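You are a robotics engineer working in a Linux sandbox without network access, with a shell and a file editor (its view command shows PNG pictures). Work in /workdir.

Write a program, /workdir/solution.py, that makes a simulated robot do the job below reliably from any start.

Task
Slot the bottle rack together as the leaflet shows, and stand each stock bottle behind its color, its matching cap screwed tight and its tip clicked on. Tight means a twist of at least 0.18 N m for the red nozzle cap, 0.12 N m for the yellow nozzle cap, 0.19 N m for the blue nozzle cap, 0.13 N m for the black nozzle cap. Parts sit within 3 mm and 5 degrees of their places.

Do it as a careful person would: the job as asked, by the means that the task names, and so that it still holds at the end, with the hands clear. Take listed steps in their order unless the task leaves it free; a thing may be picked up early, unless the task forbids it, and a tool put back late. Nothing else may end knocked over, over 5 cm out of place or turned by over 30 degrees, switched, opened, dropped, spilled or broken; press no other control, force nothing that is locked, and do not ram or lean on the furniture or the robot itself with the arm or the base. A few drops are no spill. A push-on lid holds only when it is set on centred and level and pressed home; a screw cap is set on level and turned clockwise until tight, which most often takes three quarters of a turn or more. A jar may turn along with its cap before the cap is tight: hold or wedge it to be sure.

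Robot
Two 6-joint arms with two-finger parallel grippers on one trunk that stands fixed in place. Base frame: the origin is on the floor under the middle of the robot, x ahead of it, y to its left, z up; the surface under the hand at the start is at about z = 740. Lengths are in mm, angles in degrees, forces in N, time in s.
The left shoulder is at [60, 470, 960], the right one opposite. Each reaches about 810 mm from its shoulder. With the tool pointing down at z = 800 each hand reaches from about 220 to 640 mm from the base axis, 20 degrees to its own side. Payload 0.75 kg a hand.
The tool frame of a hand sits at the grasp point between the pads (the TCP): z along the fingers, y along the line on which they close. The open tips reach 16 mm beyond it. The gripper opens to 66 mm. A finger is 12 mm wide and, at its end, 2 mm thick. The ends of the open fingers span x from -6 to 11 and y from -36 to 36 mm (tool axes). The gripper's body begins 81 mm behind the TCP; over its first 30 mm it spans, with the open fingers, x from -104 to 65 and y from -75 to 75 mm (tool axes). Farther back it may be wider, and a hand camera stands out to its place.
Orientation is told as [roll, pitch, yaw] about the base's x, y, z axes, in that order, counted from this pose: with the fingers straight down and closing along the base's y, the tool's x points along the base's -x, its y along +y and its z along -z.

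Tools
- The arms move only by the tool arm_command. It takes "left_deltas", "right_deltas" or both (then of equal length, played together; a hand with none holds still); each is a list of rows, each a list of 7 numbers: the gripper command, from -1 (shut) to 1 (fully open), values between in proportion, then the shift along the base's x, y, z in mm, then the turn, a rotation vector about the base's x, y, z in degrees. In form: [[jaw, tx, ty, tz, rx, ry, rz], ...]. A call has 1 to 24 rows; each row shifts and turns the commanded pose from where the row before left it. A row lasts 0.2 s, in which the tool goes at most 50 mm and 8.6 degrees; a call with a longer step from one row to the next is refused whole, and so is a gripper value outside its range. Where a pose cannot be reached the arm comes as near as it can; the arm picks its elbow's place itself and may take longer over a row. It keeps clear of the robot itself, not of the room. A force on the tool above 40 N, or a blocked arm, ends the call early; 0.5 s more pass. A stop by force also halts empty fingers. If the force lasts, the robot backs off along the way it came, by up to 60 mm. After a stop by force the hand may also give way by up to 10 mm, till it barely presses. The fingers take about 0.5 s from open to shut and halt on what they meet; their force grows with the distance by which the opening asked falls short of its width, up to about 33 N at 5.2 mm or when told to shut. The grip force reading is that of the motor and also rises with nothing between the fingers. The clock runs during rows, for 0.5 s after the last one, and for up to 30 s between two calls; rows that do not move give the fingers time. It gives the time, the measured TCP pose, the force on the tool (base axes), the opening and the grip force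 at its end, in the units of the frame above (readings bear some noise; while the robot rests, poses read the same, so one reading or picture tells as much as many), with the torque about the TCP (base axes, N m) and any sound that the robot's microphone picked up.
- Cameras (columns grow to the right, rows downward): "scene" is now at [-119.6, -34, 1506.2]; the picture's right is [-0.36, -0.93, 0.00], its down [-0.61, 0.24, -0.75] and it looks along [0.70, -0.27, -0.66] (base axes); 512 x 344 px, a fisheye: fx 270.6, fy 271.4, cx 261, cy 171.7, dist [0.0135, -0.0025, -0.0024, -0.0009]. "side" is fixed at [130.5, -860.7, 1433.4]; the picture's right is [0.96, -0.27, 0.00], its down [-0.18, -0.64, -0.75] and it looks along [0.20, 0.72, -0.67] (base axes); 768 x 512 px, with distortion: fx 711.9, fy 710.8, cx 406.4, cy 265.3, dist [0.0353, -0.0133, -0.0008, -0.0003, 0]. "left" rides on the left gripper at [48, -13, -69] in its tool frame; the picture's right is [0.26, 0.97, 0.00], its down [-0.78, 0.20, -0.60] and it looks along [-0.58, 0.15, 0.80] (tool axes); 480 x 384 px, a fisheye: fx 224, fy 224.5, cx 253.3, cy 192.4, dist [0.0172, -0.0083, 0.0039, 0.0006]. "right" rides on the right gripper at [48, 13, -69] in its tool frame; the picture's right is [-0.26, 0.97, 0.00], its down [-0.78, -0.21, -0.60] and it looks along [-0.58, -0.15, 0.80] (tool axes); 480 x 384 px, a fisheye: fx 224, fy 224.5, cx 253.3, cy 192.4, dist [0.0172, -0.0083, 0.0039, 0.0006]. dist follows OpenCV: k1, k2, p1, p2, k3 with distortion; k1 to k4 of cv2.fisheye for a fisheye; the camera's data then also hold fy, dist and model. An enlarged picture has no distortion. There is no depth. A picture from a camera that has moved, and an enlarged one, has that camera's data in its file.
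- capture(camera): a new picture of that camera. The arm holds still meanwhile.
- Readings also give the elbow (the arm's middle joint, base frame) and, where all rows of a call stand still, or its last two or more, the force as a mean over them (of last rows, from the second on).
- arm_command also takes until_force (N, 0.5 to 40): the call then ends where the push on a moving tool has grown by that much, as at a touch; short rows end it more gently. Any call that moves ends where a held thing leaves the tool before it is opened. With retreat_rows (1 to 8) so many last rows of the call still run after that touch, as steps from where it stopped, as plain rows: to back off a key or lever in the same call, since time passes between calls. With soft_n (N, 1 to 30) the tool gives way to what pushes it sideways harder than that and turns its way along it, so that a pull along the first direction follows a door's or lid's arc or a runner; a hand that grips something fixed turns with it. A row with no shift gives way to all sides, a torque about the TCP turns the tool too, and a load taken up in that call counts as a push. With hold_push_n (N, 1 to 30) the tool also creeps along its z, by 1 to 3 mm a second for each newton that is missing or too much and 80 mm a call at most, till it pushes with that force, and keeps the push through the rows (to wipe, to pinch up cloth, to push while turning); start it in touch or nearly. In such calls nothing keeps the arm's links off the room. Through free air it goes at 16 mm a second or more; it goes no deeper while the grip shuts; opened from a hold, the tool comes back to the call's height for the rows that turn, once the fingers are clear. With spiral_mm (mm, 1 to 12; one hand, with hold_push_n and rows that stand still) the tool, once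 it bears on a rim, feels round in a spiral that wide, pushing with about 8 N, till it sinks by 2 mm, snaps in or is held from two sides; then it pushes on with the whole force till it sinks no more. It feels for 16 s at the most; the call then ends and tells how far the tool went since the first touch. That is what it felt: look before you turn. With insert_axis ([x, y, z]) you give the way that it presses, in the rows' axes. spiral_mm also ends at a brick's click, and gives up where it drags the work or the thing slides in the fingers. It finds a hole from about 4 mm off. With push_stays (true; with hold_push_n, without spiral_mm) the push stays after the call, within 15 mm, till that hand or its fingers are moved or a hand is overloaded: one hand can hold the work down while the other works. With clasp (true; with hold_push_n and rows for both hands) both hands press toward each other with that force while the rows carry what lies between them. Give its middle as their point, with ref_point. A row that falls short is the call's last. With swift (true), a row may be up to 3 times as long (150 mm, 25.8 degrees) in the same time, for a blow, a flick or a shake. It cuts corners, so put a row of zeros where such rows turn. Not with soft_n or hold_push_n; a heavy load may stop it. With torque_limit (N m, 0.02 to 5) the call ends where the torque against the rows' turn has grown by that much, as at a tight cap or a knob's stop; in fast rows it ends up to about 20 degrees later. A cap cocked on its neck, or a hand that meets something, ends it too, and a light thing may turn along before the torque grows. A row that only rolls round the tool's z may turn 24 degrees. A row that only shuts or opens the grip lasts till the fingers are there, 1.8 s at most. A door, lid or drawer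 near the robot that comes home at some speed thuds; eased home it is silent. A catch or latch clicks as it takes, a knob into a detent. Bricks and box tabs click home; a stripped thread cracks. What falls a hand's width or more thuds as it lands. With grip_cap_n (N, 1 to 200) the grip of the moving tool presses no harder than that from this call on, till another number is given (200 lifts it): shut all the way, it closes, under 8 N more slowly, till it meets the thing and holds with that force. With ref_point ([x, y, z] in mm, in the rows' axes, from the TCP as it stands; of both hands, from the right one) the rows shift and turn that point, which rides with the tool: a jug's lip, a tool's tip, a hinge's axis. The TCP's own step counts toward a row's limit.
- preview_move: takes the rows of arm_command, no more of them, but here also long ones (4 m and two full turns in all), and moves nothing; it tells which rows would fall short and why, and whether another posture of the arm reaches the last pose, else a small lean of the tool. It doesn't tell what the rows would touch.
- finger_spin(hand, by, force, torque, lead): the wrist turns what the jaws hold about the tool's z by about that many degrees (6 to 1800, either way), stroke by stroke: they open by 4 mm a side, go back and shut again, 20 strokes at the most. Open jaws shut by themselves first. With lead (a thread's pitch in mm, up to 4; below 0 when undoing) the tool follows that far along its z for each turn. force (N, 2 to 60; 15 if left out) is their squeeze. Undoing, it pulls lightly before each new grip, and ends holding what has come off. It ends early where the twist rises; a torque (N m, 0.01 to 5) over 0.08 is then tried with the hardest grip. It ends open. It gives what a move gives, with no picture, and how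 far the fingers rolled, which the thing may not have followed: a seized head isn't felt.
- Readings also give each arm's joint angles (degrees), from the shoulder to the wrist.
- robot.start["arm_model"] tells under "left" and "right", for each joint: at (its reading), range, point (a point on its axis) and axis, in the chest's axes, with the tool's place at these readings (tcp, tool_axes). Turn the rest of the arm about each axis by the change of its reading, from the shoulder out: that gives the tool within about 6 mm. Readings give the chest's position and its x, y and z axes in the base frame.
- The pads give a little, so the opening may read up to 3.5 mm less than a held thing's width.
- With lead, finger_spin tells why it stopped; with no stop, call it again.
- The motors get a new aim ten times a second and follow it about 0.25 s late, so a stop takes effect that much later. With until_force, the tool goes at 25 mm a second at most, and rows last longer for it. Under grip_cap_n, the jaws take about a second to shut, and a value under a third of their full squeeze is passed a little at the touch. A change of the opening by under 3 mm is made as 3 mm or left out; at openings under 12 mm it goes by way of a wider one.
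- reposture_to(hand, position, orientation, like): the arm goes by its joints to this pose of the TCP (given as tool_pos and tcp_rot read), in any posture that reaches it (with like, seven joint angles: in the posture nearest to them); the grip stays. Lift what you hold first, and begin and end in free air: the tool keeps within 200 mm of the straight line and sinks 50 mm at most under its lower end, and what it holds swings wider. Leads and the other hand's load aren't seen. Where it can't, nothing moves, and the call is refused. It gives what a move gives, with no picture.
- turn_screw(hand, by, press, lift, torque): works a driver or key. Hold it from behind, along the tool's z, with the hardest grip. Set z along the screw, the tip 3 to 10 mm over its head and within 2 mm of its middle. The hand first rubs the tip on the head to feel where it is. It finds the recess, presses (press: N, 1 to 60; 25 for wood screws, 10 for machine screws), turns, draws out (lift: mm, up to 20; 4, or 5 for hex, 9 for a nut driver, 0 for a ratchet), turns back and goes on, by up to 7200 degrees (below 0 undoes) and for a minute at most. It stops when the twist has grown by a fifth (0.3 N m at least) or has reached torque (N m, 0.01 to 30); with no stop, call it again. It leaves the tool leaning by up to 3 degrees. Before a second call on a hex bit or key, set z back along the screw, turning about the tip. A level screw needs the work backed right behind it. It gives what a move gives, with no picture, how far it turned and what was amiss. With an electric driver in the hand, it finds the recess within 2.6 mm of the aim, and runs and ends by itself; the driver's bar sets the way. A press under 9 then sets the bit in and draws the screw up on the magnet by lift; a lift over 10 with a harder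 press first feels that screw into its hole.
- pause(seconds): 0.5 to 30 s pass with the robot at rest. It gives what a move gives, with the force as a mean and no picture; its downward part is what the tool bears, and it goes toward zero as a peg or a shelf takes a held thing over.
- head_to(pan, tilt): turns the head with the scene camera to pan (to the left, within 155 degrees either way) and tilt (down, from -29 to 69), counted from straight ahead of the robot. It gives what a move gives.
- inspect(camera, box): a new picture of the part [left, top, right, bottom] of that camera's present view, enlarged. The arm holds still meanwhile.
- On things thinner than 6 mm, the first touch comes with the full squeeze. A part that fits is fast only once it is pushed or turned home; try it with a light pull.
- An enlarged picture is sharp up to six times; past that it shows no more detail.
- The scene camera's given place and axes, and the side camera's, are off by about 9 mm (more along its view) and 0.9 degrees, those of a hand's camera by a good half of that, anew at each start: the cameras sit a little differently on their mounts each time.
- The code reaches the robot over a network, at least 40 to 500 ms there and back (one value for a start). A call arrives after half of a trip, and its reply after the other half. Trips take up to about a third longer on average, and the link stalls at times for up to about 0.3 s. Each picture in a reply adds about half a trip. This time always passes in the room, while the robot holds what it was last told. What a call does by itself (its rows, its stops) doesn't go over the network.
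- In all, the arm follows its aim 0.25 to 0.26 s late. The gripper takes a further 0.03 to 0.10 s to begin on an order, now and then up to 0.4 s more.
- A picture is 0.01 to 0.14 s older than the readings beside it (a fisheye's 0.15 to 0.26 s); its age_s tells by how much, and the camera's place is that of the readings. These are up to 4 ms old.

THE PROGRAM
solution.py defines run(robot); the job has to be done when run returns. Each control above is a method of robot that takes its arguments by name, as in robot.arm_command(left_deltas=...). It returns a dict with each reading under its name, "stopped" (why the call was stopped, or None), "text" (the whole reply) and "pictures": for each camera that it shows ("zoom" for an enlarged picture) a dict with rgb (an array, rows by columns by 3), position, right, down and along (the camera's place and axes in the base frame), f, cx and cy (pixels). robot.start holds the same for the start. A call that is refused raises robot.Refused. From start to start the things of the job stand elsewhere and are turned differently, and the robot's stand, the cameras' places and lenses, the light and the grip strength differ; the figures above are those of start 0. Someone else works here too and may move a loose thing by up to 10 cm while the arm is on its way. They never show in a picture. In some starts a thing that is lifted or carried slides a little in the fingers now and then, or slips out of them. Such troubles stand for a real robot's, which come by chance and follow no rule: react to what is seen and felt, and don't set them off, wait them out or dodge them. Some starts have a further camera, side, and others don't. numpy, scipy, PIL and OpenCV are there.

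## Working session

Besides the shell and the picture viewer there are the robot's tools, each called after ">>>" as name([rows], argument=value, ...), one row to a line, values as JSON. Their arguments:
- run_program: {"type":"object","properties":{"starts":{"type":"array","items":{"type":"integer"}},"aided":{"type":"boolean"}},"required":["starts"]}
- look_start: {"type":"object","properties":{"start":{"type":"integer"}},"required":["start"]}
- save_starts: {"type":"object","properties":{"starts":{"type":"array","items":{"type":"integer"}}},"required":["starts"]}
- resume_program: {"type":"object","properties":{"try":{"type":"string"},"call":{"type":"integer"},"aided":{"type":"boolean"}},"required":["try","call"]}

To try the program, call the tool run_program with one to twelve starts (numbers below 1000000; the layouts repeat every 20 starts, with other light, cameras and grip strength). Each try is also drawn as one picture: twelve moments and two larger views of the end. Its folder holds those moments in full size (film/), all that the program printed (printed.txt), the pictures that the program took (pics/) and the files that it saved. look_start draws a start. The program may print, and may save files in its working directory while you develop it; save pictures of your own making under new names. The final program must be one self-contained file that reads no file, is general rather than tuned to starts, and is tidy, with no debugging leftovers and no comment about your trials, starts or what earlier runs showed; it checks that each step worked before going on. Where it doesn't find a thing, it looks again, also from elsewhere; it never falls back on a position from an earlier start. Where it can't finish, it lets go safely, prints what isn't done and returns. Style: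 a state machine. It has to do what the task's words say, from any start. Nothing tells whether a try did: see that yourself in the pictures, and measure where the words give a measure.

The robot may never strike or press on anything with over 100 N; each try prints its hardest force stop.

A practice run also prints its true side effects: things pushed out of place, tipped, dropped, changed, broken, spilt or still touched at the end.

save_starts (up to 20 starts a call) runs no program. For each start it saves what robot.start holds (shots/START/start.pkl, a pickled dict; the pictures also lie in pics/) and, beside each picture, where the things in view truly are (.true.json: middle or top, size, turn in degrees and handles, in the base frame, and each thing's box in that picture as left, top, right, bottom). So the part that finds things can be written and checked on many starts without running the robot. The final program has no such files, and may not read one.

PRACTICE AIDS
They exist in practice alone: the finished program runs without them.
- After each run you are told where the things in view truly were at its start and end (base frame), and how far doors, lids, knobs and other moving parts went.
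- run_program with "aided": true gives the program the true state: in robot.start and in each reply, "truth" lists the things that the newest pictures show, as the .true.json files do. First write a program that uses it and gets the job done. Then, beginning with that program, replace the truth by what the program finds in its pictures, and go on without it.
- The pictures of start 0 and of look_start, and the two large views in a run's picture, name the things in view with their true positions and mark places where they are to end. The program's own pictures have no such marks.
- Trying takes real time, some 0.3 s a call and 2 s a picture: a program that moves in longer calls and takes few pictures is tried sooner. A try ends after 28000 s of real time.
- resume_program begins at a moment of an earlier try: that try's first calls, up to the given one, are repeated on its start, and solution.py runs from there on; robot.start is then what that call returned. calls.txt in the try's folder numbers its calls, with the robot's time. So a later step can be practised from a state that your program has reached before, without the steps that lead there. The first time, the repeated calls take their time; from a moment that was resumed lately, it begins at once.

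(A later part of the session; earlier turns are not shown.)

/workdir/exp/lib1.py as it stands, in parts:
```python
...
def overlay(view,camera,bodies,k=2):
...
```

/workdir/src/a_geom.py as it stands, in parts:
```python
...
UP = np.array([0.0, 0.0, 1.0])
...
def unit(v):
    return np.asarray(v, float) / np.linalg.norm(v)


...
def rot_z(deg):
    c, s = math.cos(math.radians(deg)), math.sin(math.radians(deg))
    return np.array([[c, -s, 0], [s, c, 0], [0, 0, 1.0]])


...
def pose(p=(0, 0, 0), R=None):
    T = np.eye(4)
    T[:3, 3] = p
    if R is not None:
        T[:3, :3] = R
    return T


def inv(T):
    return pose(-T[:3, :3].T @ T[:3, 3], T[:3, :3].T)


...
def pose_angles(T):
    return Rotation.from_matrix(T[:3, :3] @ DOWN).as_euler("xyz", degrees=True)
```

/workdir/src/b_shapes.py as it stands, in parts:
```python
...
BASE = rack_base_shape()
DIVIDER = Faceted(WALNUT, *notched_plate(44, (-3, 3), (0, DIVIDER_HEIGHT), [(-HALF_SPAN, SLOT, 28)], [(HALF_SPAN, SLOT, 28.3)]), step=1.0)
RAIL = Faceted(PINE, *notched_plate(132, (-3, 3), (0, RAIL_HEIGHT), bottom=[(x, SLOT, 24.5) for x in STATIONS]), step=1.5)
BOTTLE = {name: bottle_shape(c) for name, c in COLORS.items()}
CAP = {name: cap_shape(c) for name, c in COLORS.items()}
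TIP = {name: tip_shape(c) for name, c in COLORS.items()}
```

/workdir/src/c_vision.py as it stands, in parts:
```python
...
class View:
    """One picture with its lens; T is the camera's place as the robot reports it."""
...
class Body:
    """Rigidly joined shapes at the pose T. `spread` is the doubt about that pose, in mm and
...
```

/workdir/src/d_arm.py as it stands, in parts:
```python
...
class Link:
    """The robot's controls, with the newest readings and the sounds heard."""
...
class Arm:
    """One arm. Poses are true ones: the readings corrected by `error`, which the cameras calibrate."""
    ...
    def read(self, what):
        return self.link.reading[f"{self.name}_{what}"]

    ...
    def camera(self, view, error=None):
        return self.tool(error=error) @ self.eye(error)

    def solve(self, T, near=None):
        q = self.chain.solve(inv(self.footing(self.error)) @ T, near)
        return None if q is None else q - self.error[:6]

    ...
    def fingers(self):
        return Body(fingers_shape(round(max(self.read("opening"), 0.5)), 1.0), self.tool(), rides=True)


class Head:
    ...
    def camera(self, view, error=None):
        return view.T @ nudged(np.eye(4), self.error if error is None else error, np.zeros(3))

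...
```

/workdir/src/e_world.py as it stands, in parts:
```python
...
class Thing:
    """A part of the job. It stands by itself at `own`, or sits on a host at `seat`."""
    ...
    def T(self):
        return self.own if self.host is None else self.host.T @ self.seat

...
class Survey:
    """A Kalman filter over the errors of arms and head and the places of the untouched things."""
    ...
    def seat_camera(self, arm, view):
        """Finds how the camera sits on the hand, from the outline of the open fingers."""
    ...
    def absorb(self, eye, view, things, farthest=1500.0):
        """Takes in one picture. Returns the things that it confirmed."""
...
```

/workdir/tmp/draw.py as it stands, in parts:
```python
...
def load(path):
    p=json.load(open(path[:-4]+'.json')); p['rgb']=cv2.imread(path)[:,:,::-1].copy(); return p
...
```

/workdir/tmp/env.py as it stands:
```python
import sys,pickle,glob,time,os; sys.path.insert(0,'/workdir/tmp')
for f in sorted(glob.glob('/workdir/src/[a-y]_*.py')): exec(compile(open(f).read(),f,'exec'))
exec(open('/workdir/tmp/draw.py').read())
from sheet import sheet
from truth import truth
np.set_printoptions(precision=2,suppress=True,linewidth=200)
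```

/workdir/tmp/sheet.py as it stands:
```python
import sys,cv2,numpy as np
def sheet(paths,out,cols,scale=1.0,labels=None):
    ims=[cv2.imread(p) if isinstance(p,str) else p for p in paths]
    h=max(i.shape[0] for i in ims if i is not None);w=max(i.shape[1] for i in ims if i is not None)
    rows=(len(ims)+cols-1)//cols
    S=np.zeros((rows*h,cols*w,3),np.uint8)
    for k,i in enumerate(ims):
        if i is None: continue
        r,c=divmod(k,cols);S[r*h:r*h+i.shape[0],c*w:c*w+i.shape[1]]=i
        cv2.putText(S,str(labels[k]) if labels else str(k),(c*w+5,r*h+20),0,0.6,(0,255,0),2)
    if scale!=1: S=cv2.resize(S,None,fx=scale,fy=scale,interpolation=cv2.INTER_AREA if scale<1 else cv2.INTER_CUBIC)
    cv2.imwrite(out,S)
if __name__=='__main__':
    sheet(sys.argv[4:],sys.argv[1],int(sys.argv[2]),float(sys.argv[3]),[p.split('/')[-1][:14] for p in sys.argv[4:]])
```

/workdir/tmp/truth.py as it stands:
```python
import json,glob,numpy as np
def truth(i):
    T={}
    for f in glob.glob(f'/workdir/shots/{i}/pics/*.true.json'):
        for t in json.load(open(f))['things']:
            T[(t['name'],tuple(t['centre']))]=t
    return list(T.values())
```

View /workdir/tmp/s1.png

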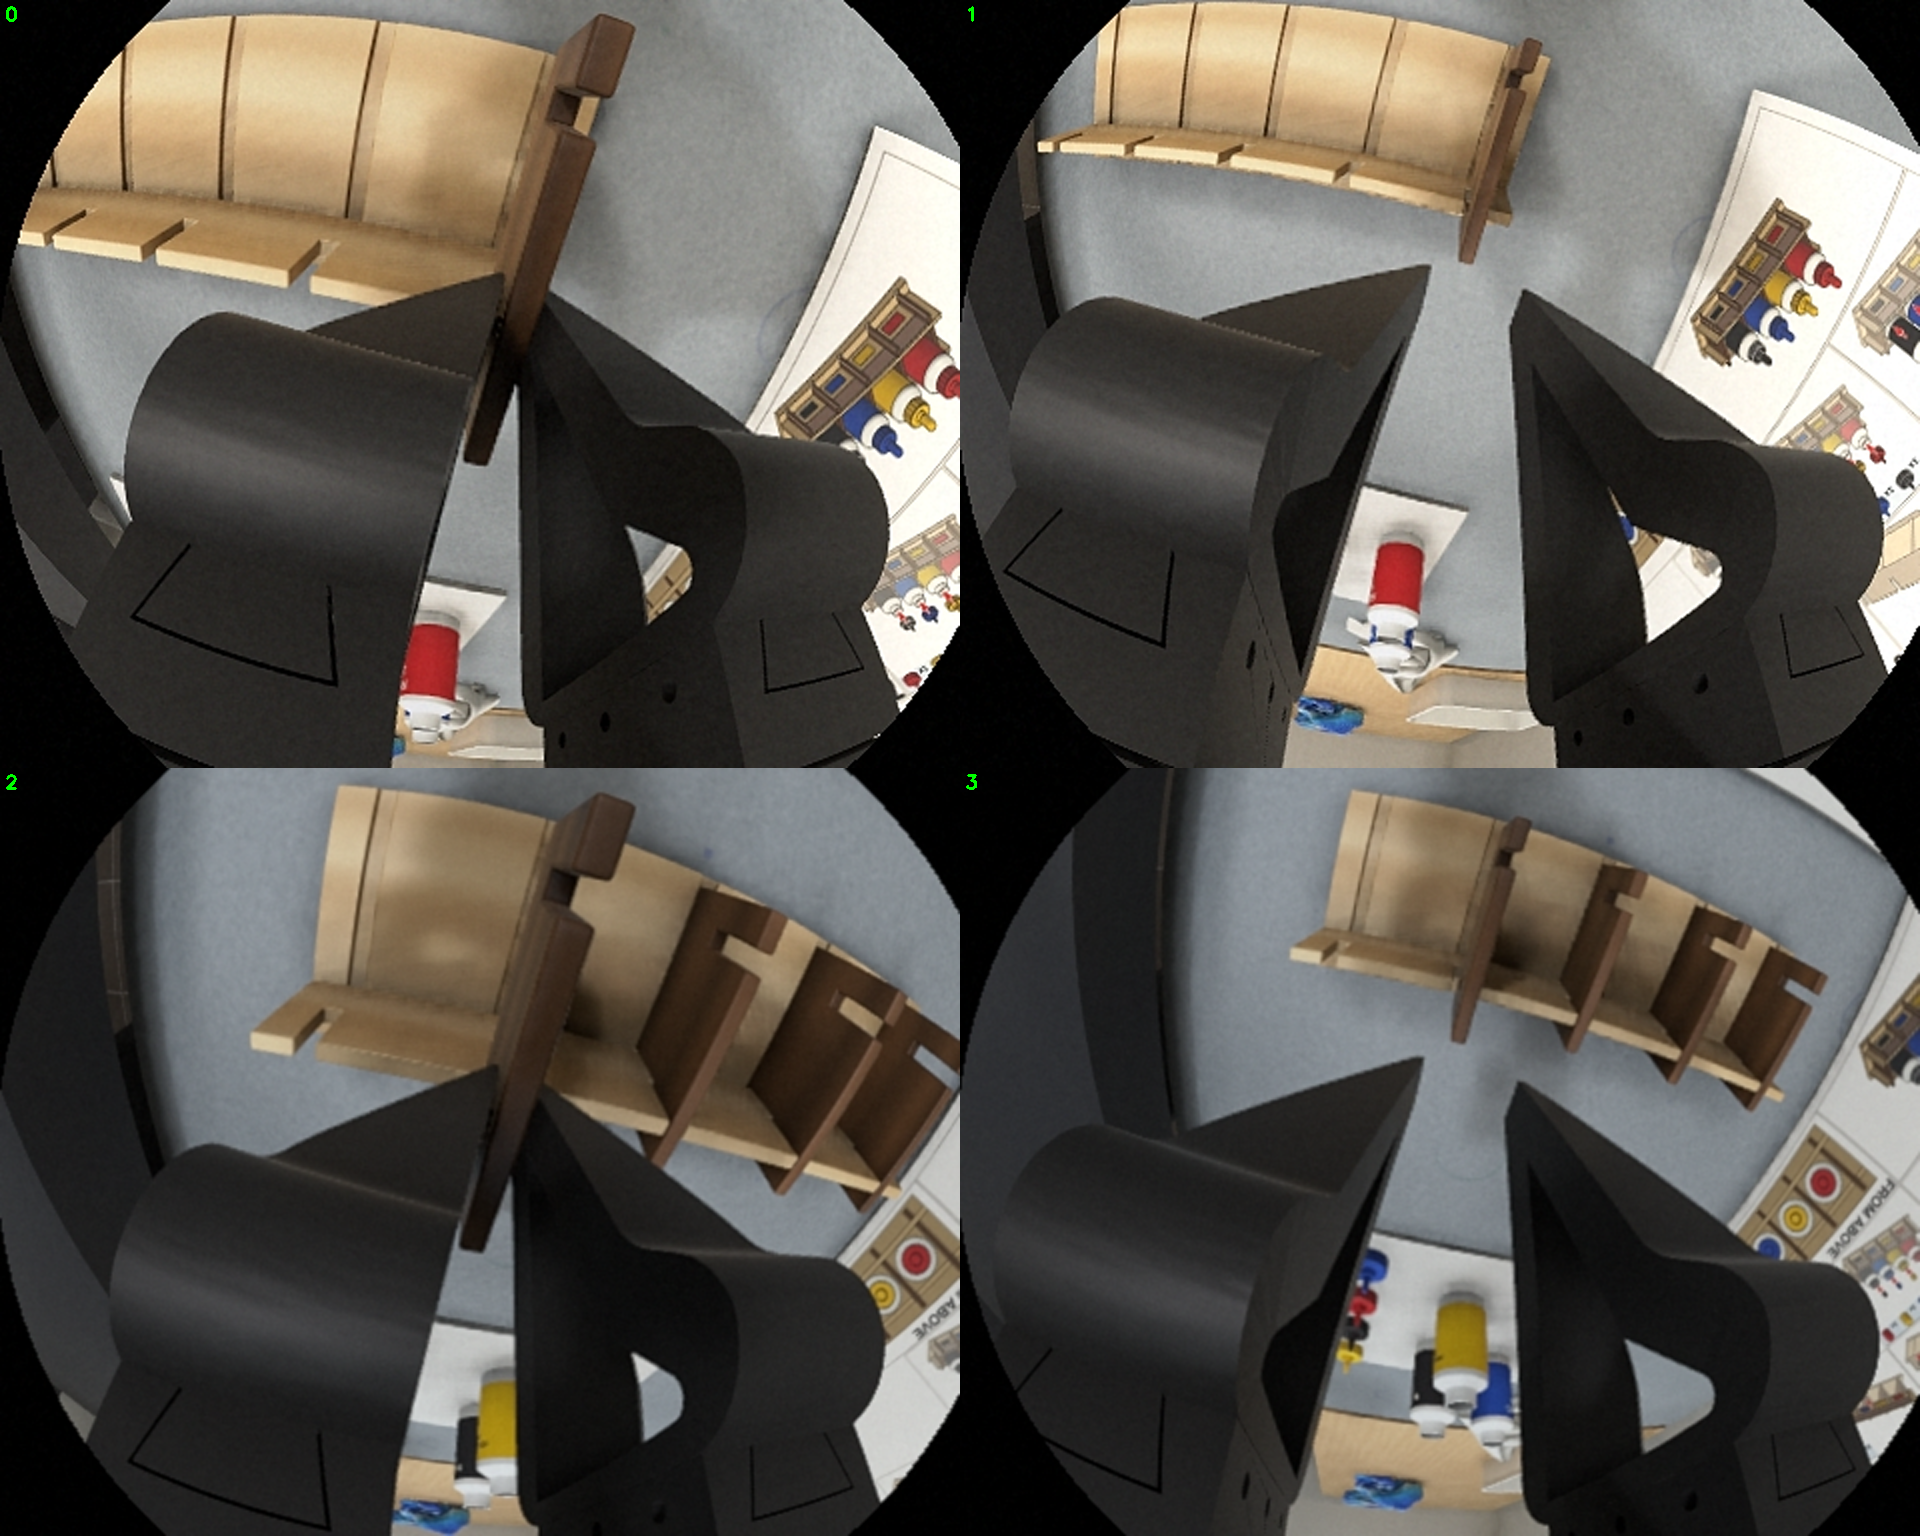

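```bash
cd /workdir && cat > tmp/off.py <<'E'
exec(open('/workdir/tmp/env.py').read())
class FakeRobot:
    def __init__(s,start): s.start=start
def start_of(run):
    n=int(run.split('start')[1]); s=pickle.load(open(f'/workdir/shots/{n%20}/start.pkl','rb')); return s
def set_view(arm,path):
    p=load(path); v=View(p,arm.cast); T=v.T@inv(arm.mount); q=arm.chain.solve(T)
    r=dict(arm.link.reading); r[arm.name+'_tool_pos']=T[:3,3]; r[arm.name+'_tcp_rot']=pose_angles(T); r[arm.name+'_joint angles']=np.insert(q,2,0); arm.link.reading=r
    return v
def truth_things(n,extra=True):
    out=[]
    for t in truth(n%20):
        nm=t['name']; x,y,z=t['centre']; c=nm.split()[0]
        if 'base' in nm: out.append(Thing('base',None,BASE,pose((x,y,740),rot_z(t['yaw']))))
        elif 'rail' in nm: out.append(Thing('rail',None,RAIL,pose((x,y,748),rot_z(t['yaw']))))
        elif 'divider' in nm: out.append(Thing('divider',None,DIVIDER,pose((x,y,748),rot_z(t['yaw']+90))))
        elif 'bottle' in nm: out.append(Thing('bottle',c,BOTTLE[c],pose((x,y,748))))
        elif 'cap' in nm: out.append(Thing('cap',c,CAP[c],pose((x,y,748))))
        elif 'tip' in nm and z>756: out.append(Thing('tip',c,TIP[c],pose((x,y,748))))
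    g=lambda n:[t for t in out if t.name==n][0]
    out.append(Thing('cap','black',CAP['black'],pose((g('red cap').T[:3,3]+g('yellow cap').T[:3,3])/2)))
    return out
E
cat > tmp/b1.py <<'E'
exec(open('/workdir/tmp/off.py').read())
ims=[]
for run in ('014_start13',):
    link=Link(FakeRobot(start_of(run))); R=Arm(link,'right'); things=truth_things(13)
    use=[t for t in things if t.kind in('cap','tip','base')]
    sv=Survey([R],use); sv.P[17:,17:]/=400
    paths=sorted(glob.glob(f'runs/{run}/pics/*_right.png'))[1:7]
    for k,p in enumerate(paths):
        v=set_view(R,p)
        if k==0: sv.seat_camera(R,v)
        print([t.name for t in sv.absorb(R,v,things,450)],R.error)
    for p in paths[:4]:
        v=set_view(R,p); bs=[Body(t.shape,t.T,np.ones(6)) for t in things]+[R.fingers()]
        ims.append(overlay(v,R.camera(v),bs))
sheet(ims,'tmp/s1.png',2)
E
python tmp/b1.py
```

```text
['red cap', 'blue cap', 'black cap'] [-0.25 -0.06 -0.05  1.78  0.02  2.13  0.16  0.03  0.38  0.05 -0.    0.11  1.71 -1.19 -0.25 -0.08  0.36]
['red cap', 'yellow cap', 'blue cap', 'black cap'] [-0.49 -0.12 -0.01  2.22  0.28  1.37  0.12  0.58  1.11  0.16 -0.02  0.21  2.14 -0.87  0.03 -0.24  0.48]
['base', 'red cap', 'blue cap'] [-0.82 -0.06 -0.06  2.83  0.17  0.79  0.19 -0.47  1.75  0.06  0.05  0.2   2.14 -0.9   0.03 -0.23  0.47]
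['base', 'red cap', 'yellow cap', 'blue cap', 'black cap'] [-0.79 -0.27 -0.33  2.7   0.5   1.04 -0.1  -0.77  0.08  0.11  0.17  0.13  2.21 -0.92  0.08 -0.18  0.49]
['base', 'red cap', 'yellow tip', 'blue cap', 'black cap'] [-0.76 -0.23 -0.47  2.72  0.57  1.12 -0.61 -0.65  0.11  0.01  0.12  0.12  2.27 -0.89  0.13 -0.18  0.5 ]
['red tip', 'yellow cap', 'yellow tip'] [-0.74 -0.26 -0.48  2.74  0.56  1.16 -0.66 -1.11 -0.15 -0.    0.12  0.12  2.27 -0.87  0.13 -0.18  0.5 ]
```

View /workdir/tmp/s1.png

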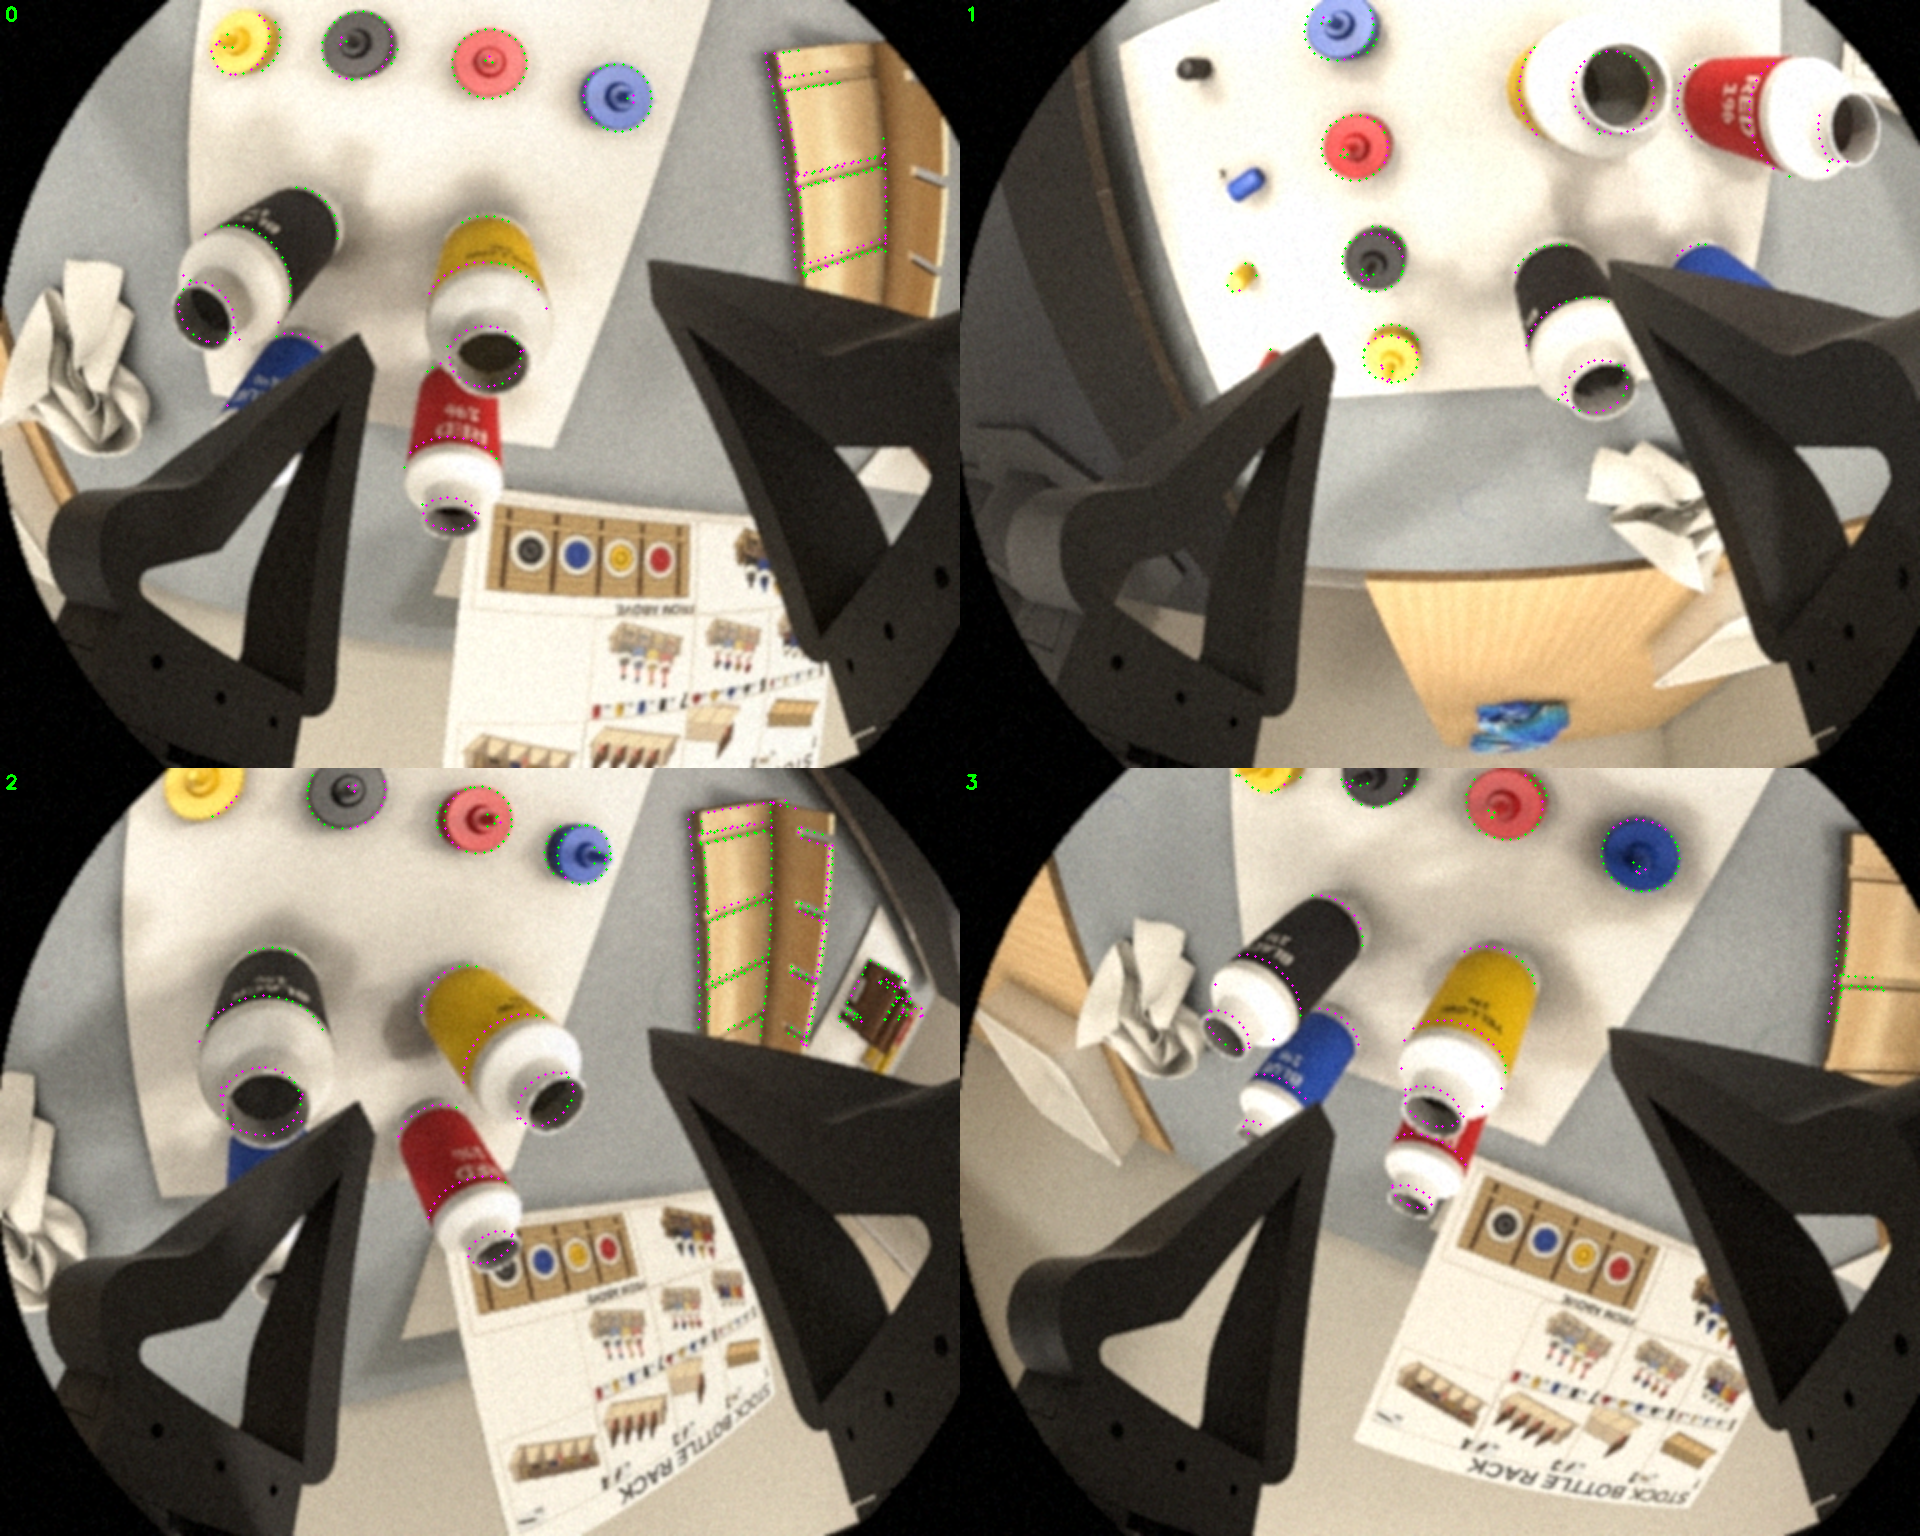

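```bash
cd /workdir && ls runs/014_start13/pics runs/014_start0/pics | grep -v json | tr '\n' ' '; cat > tmp/b2.py <<'E'
exec(open('/workdir/tmp/off.py').read())
ims=[]
for run,n in (('014_start13',13),('014_start0',0)):
    things=truth_things(n); b=[t for t in things if t.name=='yellow bottle'][0]
    for p in sorted(glob.glob(f'runs/{run}/pics/*zoom*.png'))[:2]:
        v=View(load(p)); d=unit((b.T[:3,3]-v.T[:3,3])*(1,1,0)); ex=np.cross(d,UP)
        ims.append(cv2.resize(v.rgb[:,:,::-1],(768,768),interpolation=cv2.INTER_CUBIC))
sheet(ims,'tmp/s1.png',2)
E
python tmp/b2.py
```

```text
runs/014_start0/pics: 000_left.png 000_right.png 000_scene.png 000_side.png 005_right.png 008_right.png 011_right.png 013_right.png 016_right.png 019_right.png 024_right.png 026_right.png 031_zoom.png 045_zoom.png 064_zoom.png 072_right.png  runs/014_start13/pics: 000_left.png 000_right.png 000_scene.png 000_side.png 005_right.png 008_right.png 011_right.png 013_right.png 016_right.png 019_right.png 028_right.png 030_right.png 035_zoom.png 049_zoom.png 068_zoom.png 075_right.png 
```

View /workdir/tmp/s1.png

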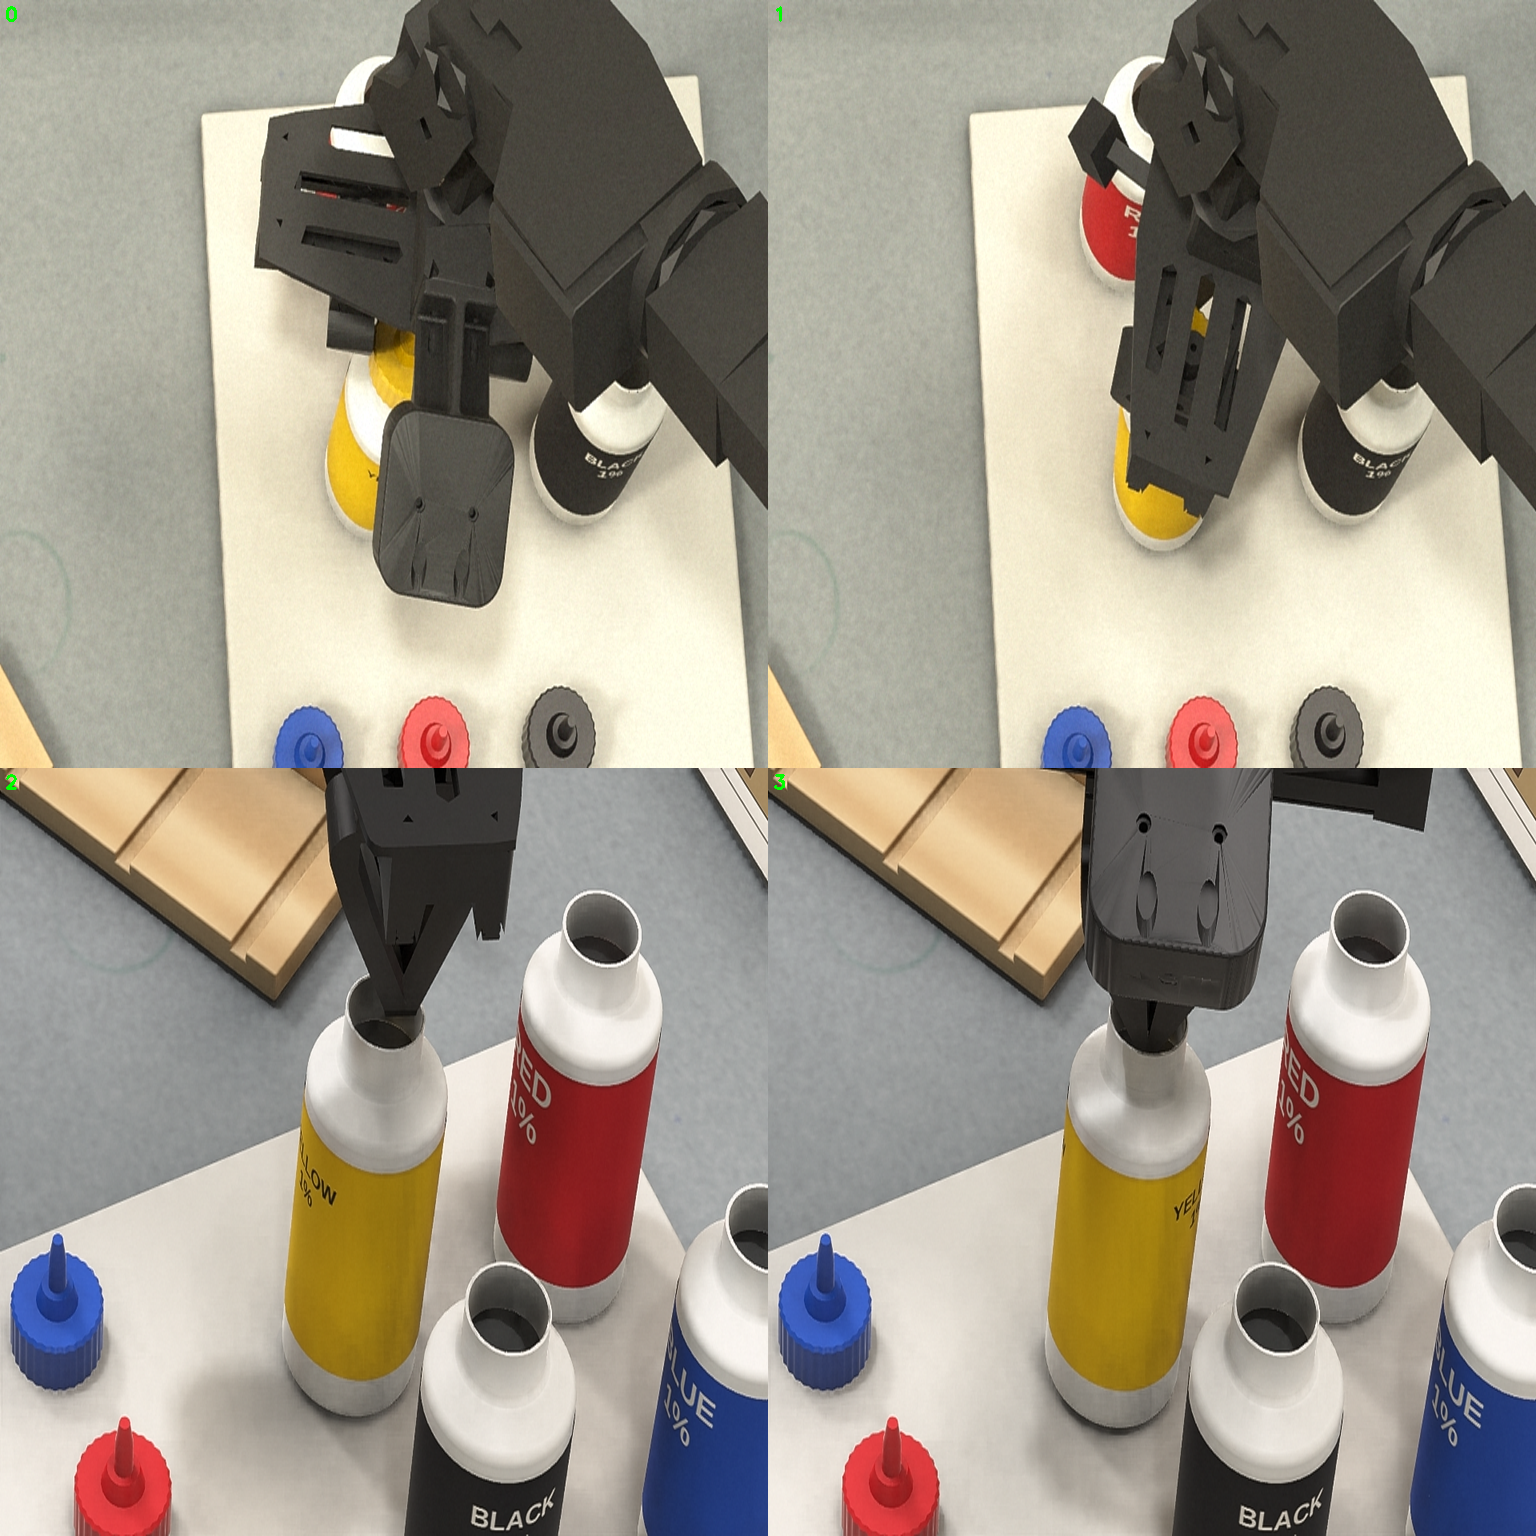

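```bash
cd /workdir; ls -la . src exp tmp runs | head -120; wc -l src/*.py exp/*.py
```

```text
.:
total 96
drwxr-xr-x  9 agent agent  4096 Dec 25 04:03 .
drwxr-xr-x 22 root  root   4096 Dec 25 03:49 ..
drwxr-xr-x  2 agent agent  4096 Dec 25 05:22 exp
drwxr-xr-x  2 agent agent  4096 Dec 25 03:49 pics
drwxr-xr-x 29 agent agent  4096 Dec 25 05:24 runs
drwxr-xr-x 22 agent agent  4096 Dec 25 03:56 shots
-rw-r--r--  1 agent agent 59700 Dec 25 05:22 solution.py
drwxr-xr-x  2 agent agent  4096 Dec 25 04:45 src
drwxr-xr-x  3 agent agent  4096 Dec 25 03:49 start0
drwxr-xr-x  2 agent agent  4096 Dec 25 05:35 tmp

exp:
total 60
drwxr-xr-x 2 agent agent 4096 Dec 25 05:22 .
drwxr-xr-x 9 agent agent 4096 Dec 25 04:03 ..
-rw-r--r-- 1 agent agent 1655 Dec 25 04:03 e1.py
-rw-r--r-- 1 agent agent  389 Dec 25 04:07 e2.py
-rw-r--r-- 1 agent agent 1559 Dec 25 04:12 e3.py
-rw-r--r-- 1 agent agent 1452 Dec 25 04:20 e4.py
-rw-r--r-- 1 agent agent 1260 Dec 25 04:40 e5.py
-rw-r--r-- 1 agent agent 5688 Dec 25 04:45 e6.py
-rw-r--r-- 1 agent agent 5879 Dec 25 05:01 e7.py
-rw-r--r-- 1 agent agent 7691 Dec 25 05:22 e8.py
-rw-r--r-- 1 agent agent 1517 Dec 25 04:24 lib0.py
-rw-r--r-- 1 agent agent 3297 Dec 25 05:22 lib1.py

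runs:
total 116
drwxr-xr-x 29 agent agent 4096 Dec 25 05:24 .
drwxr-xr-x  9 agent agent 4096 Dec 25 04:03 ..
drwxr-xr-x  4 agent agent 4096 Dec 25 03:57 002_start6
drwxr-xr-x  4 agent agent 4096 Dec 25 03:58 003_start6
drwxr-xr-x  4 agent agent 4096 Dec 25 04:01 004_start6
drwxr-xr-x  4 agent agent 4096 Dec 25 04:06 005_start6
drwxr-xr-x  4 agent agent 4096 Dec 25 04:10 006_start26
drwxr-xr-x  4 agent agent 4096 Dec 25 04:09 006_start6
drwxr-xr-x  4 agent agent 4096 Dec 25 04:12 007_start6
drwxr-xr-x  4 agent agent 4096 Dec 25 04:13 008_start6
drwxr-xr-x  4 agent agent 4096 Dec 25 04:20 009_start0
drwxr-xr-x  4 agent agent 4096 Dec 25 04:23 009_start13
drwxr-xr-x  4 agent agent 4096 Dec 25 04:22 009_start3
drwxr-xr-x  4 agent agent 4096 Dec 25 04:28 010_start0
drwxr-xr-x  4 agent agent 4096 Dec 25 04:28 010_start13
drwxr-xr-x  4 agent agent 4096 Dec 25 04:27 010_start3
drwxr-xr-x  4 agent agent 4096 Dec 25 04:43 011_start14
drwxr-xr-x  4 agent agent 4096 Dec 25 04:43 011_start4
drwxr-xr-x  4 agent agent 4096 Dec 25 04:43 011_start8
drwxr-xr-x  4 agent agent 4096 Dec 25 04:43 011_start9
drwxr-xr-x  4 agent agent 4096 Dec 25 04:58 012_start9
drwxr-xr-x  4 agent agent 4096 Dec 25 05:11 013_start13
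drwxr-xr-x  4 agent agent 4096 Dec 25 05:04 013_start15
drwxr-xr-x  4 agent agent 4096 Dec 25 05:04 013_start9
drwxr-xr-x  4 agent agent 4096 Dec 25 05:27 014_start0
drwxr-xr-x  4 agent agent 4096 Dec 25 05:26 014_start13
drwxr-xr-x  4 agent agent 4096 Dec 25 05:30 014_start14
drwxr-xr-x  4 agent agent 4096 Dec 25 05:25 014_start15
drwxr-xr-x  4 agent agent 4096 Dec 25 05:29 014_start9

src:
total 68
drwxr-xr-x 2 agent agent  4096 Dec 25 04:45 .
drwxr-xr-x 9 agent agent  4096 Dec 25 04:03 ..
-rw-r--r-- 1 agent agent  4858 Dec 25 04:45 a_geom.py
-rw-r--r-- 1 agent agent  9652 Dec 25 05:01 b_shapes.py
-rw-r--r-- 1 agent agent 17300 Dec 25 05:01 c_vision.py
-rw-r--r-- 1 agent agent 10317 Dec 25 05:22 d_arm.py
-rw-r--r-- 1 agent agent  6585 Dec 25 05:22 e_world.py

tmp:
total 149584
drwxr-xr-x 2 agent agent      4096 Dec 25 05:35 .
drwxr-xr-x 9 agent agent      4096 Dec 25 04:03 ..
-rw-r--r-- 1 agent agent       678 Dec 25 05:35 b1.py
-rw-r--r-- 1 agent agent       443 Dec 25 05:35 b2.py
-rw-r--r-- 1 agent agent 148270522 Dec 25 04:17 cases.pkl
-rw-r--r-- 1 agent agent      2779 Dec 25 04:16 draw.py
-rw-r--r-- 1 agent agent       311 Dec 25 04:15 env.py
-rw-r--r-- 1 agent agent      1512 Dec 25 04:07 id.py
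-rw-r--r-- 1 agent agent       486 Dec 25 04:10 id2.py
-rw-r--r-- 1 agent agent       990 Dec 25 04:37 j1.py
-rw-r--r-- 1 agent agent      1015 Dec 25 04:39 j2.py
-rw-r--r-- 1 agent agent       704 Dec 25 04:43 j3.py
-rw-r--r-- 1 agent agent    131442 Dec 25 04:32 k1.pkl
-rw-r--r-- 1 agent agent      2119 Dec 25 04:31 k1.py
-rw-r--r-- 1 agent agent       321 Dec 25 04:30 k2.py
-rw-r--r-- 1 agent agent      2189 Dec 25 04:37 k3.py
-rw-r--r-- 1 agent agent       668 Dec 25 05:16 m1.py
-rw-r--r-- 1 agent agent       544 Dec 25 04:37 o1.py
-rw-r--r-- 1 agent agent      1344 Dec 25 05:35 off.py
-rw-r--r-- 1 agent agent       609 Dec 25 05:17 p1.py
-rw-r--r-- 1 agent agent      1286 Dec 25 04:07 plot.py
-rw-r--r-- 1 agent agent   3318765 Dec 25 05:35 s1.png
-rw-r--r-- 1 agent agent   1333100 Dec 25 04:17 s2.png
-rw-r--r-- 1 agent agent       827 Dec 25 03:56 sheet.py
-rw-r--r-- 1 agent agent       973 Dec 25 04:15 t1.py
-rw-r--r-- 1 agent agent      1420 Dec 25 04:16 t2.py
-rw-r--r-- 1 agent agent      1544 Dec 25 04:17 t3.py
-rw-r--r-- 1 agent agent      1631 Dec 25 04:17 t4.py
-rw-r--r-- 1 agent agent       392 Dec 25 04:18 t5.py
-rw-r--r-- 1 agent agent      3769 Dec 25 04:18 t6.py
-rw-r--r-- 1 agent agent       239 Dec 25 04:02 truth.py
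  152 src/a_geom.py
  189 src/b_shapes.py
  337 src/c_vision.py
  226 src/d_arm.py
  141 src/e_world.py
   25 exp/e1.py
   10 exp/e2.py
   26 exp/e3.py
   22 exp/e4.py
   21 exp/e5.py
   74 exp/e6.py
   70 exp/e7.py
   99 exp/e8.py
   26 exp/lib0.py
   46 exp/lib1.py
 1464 total
```

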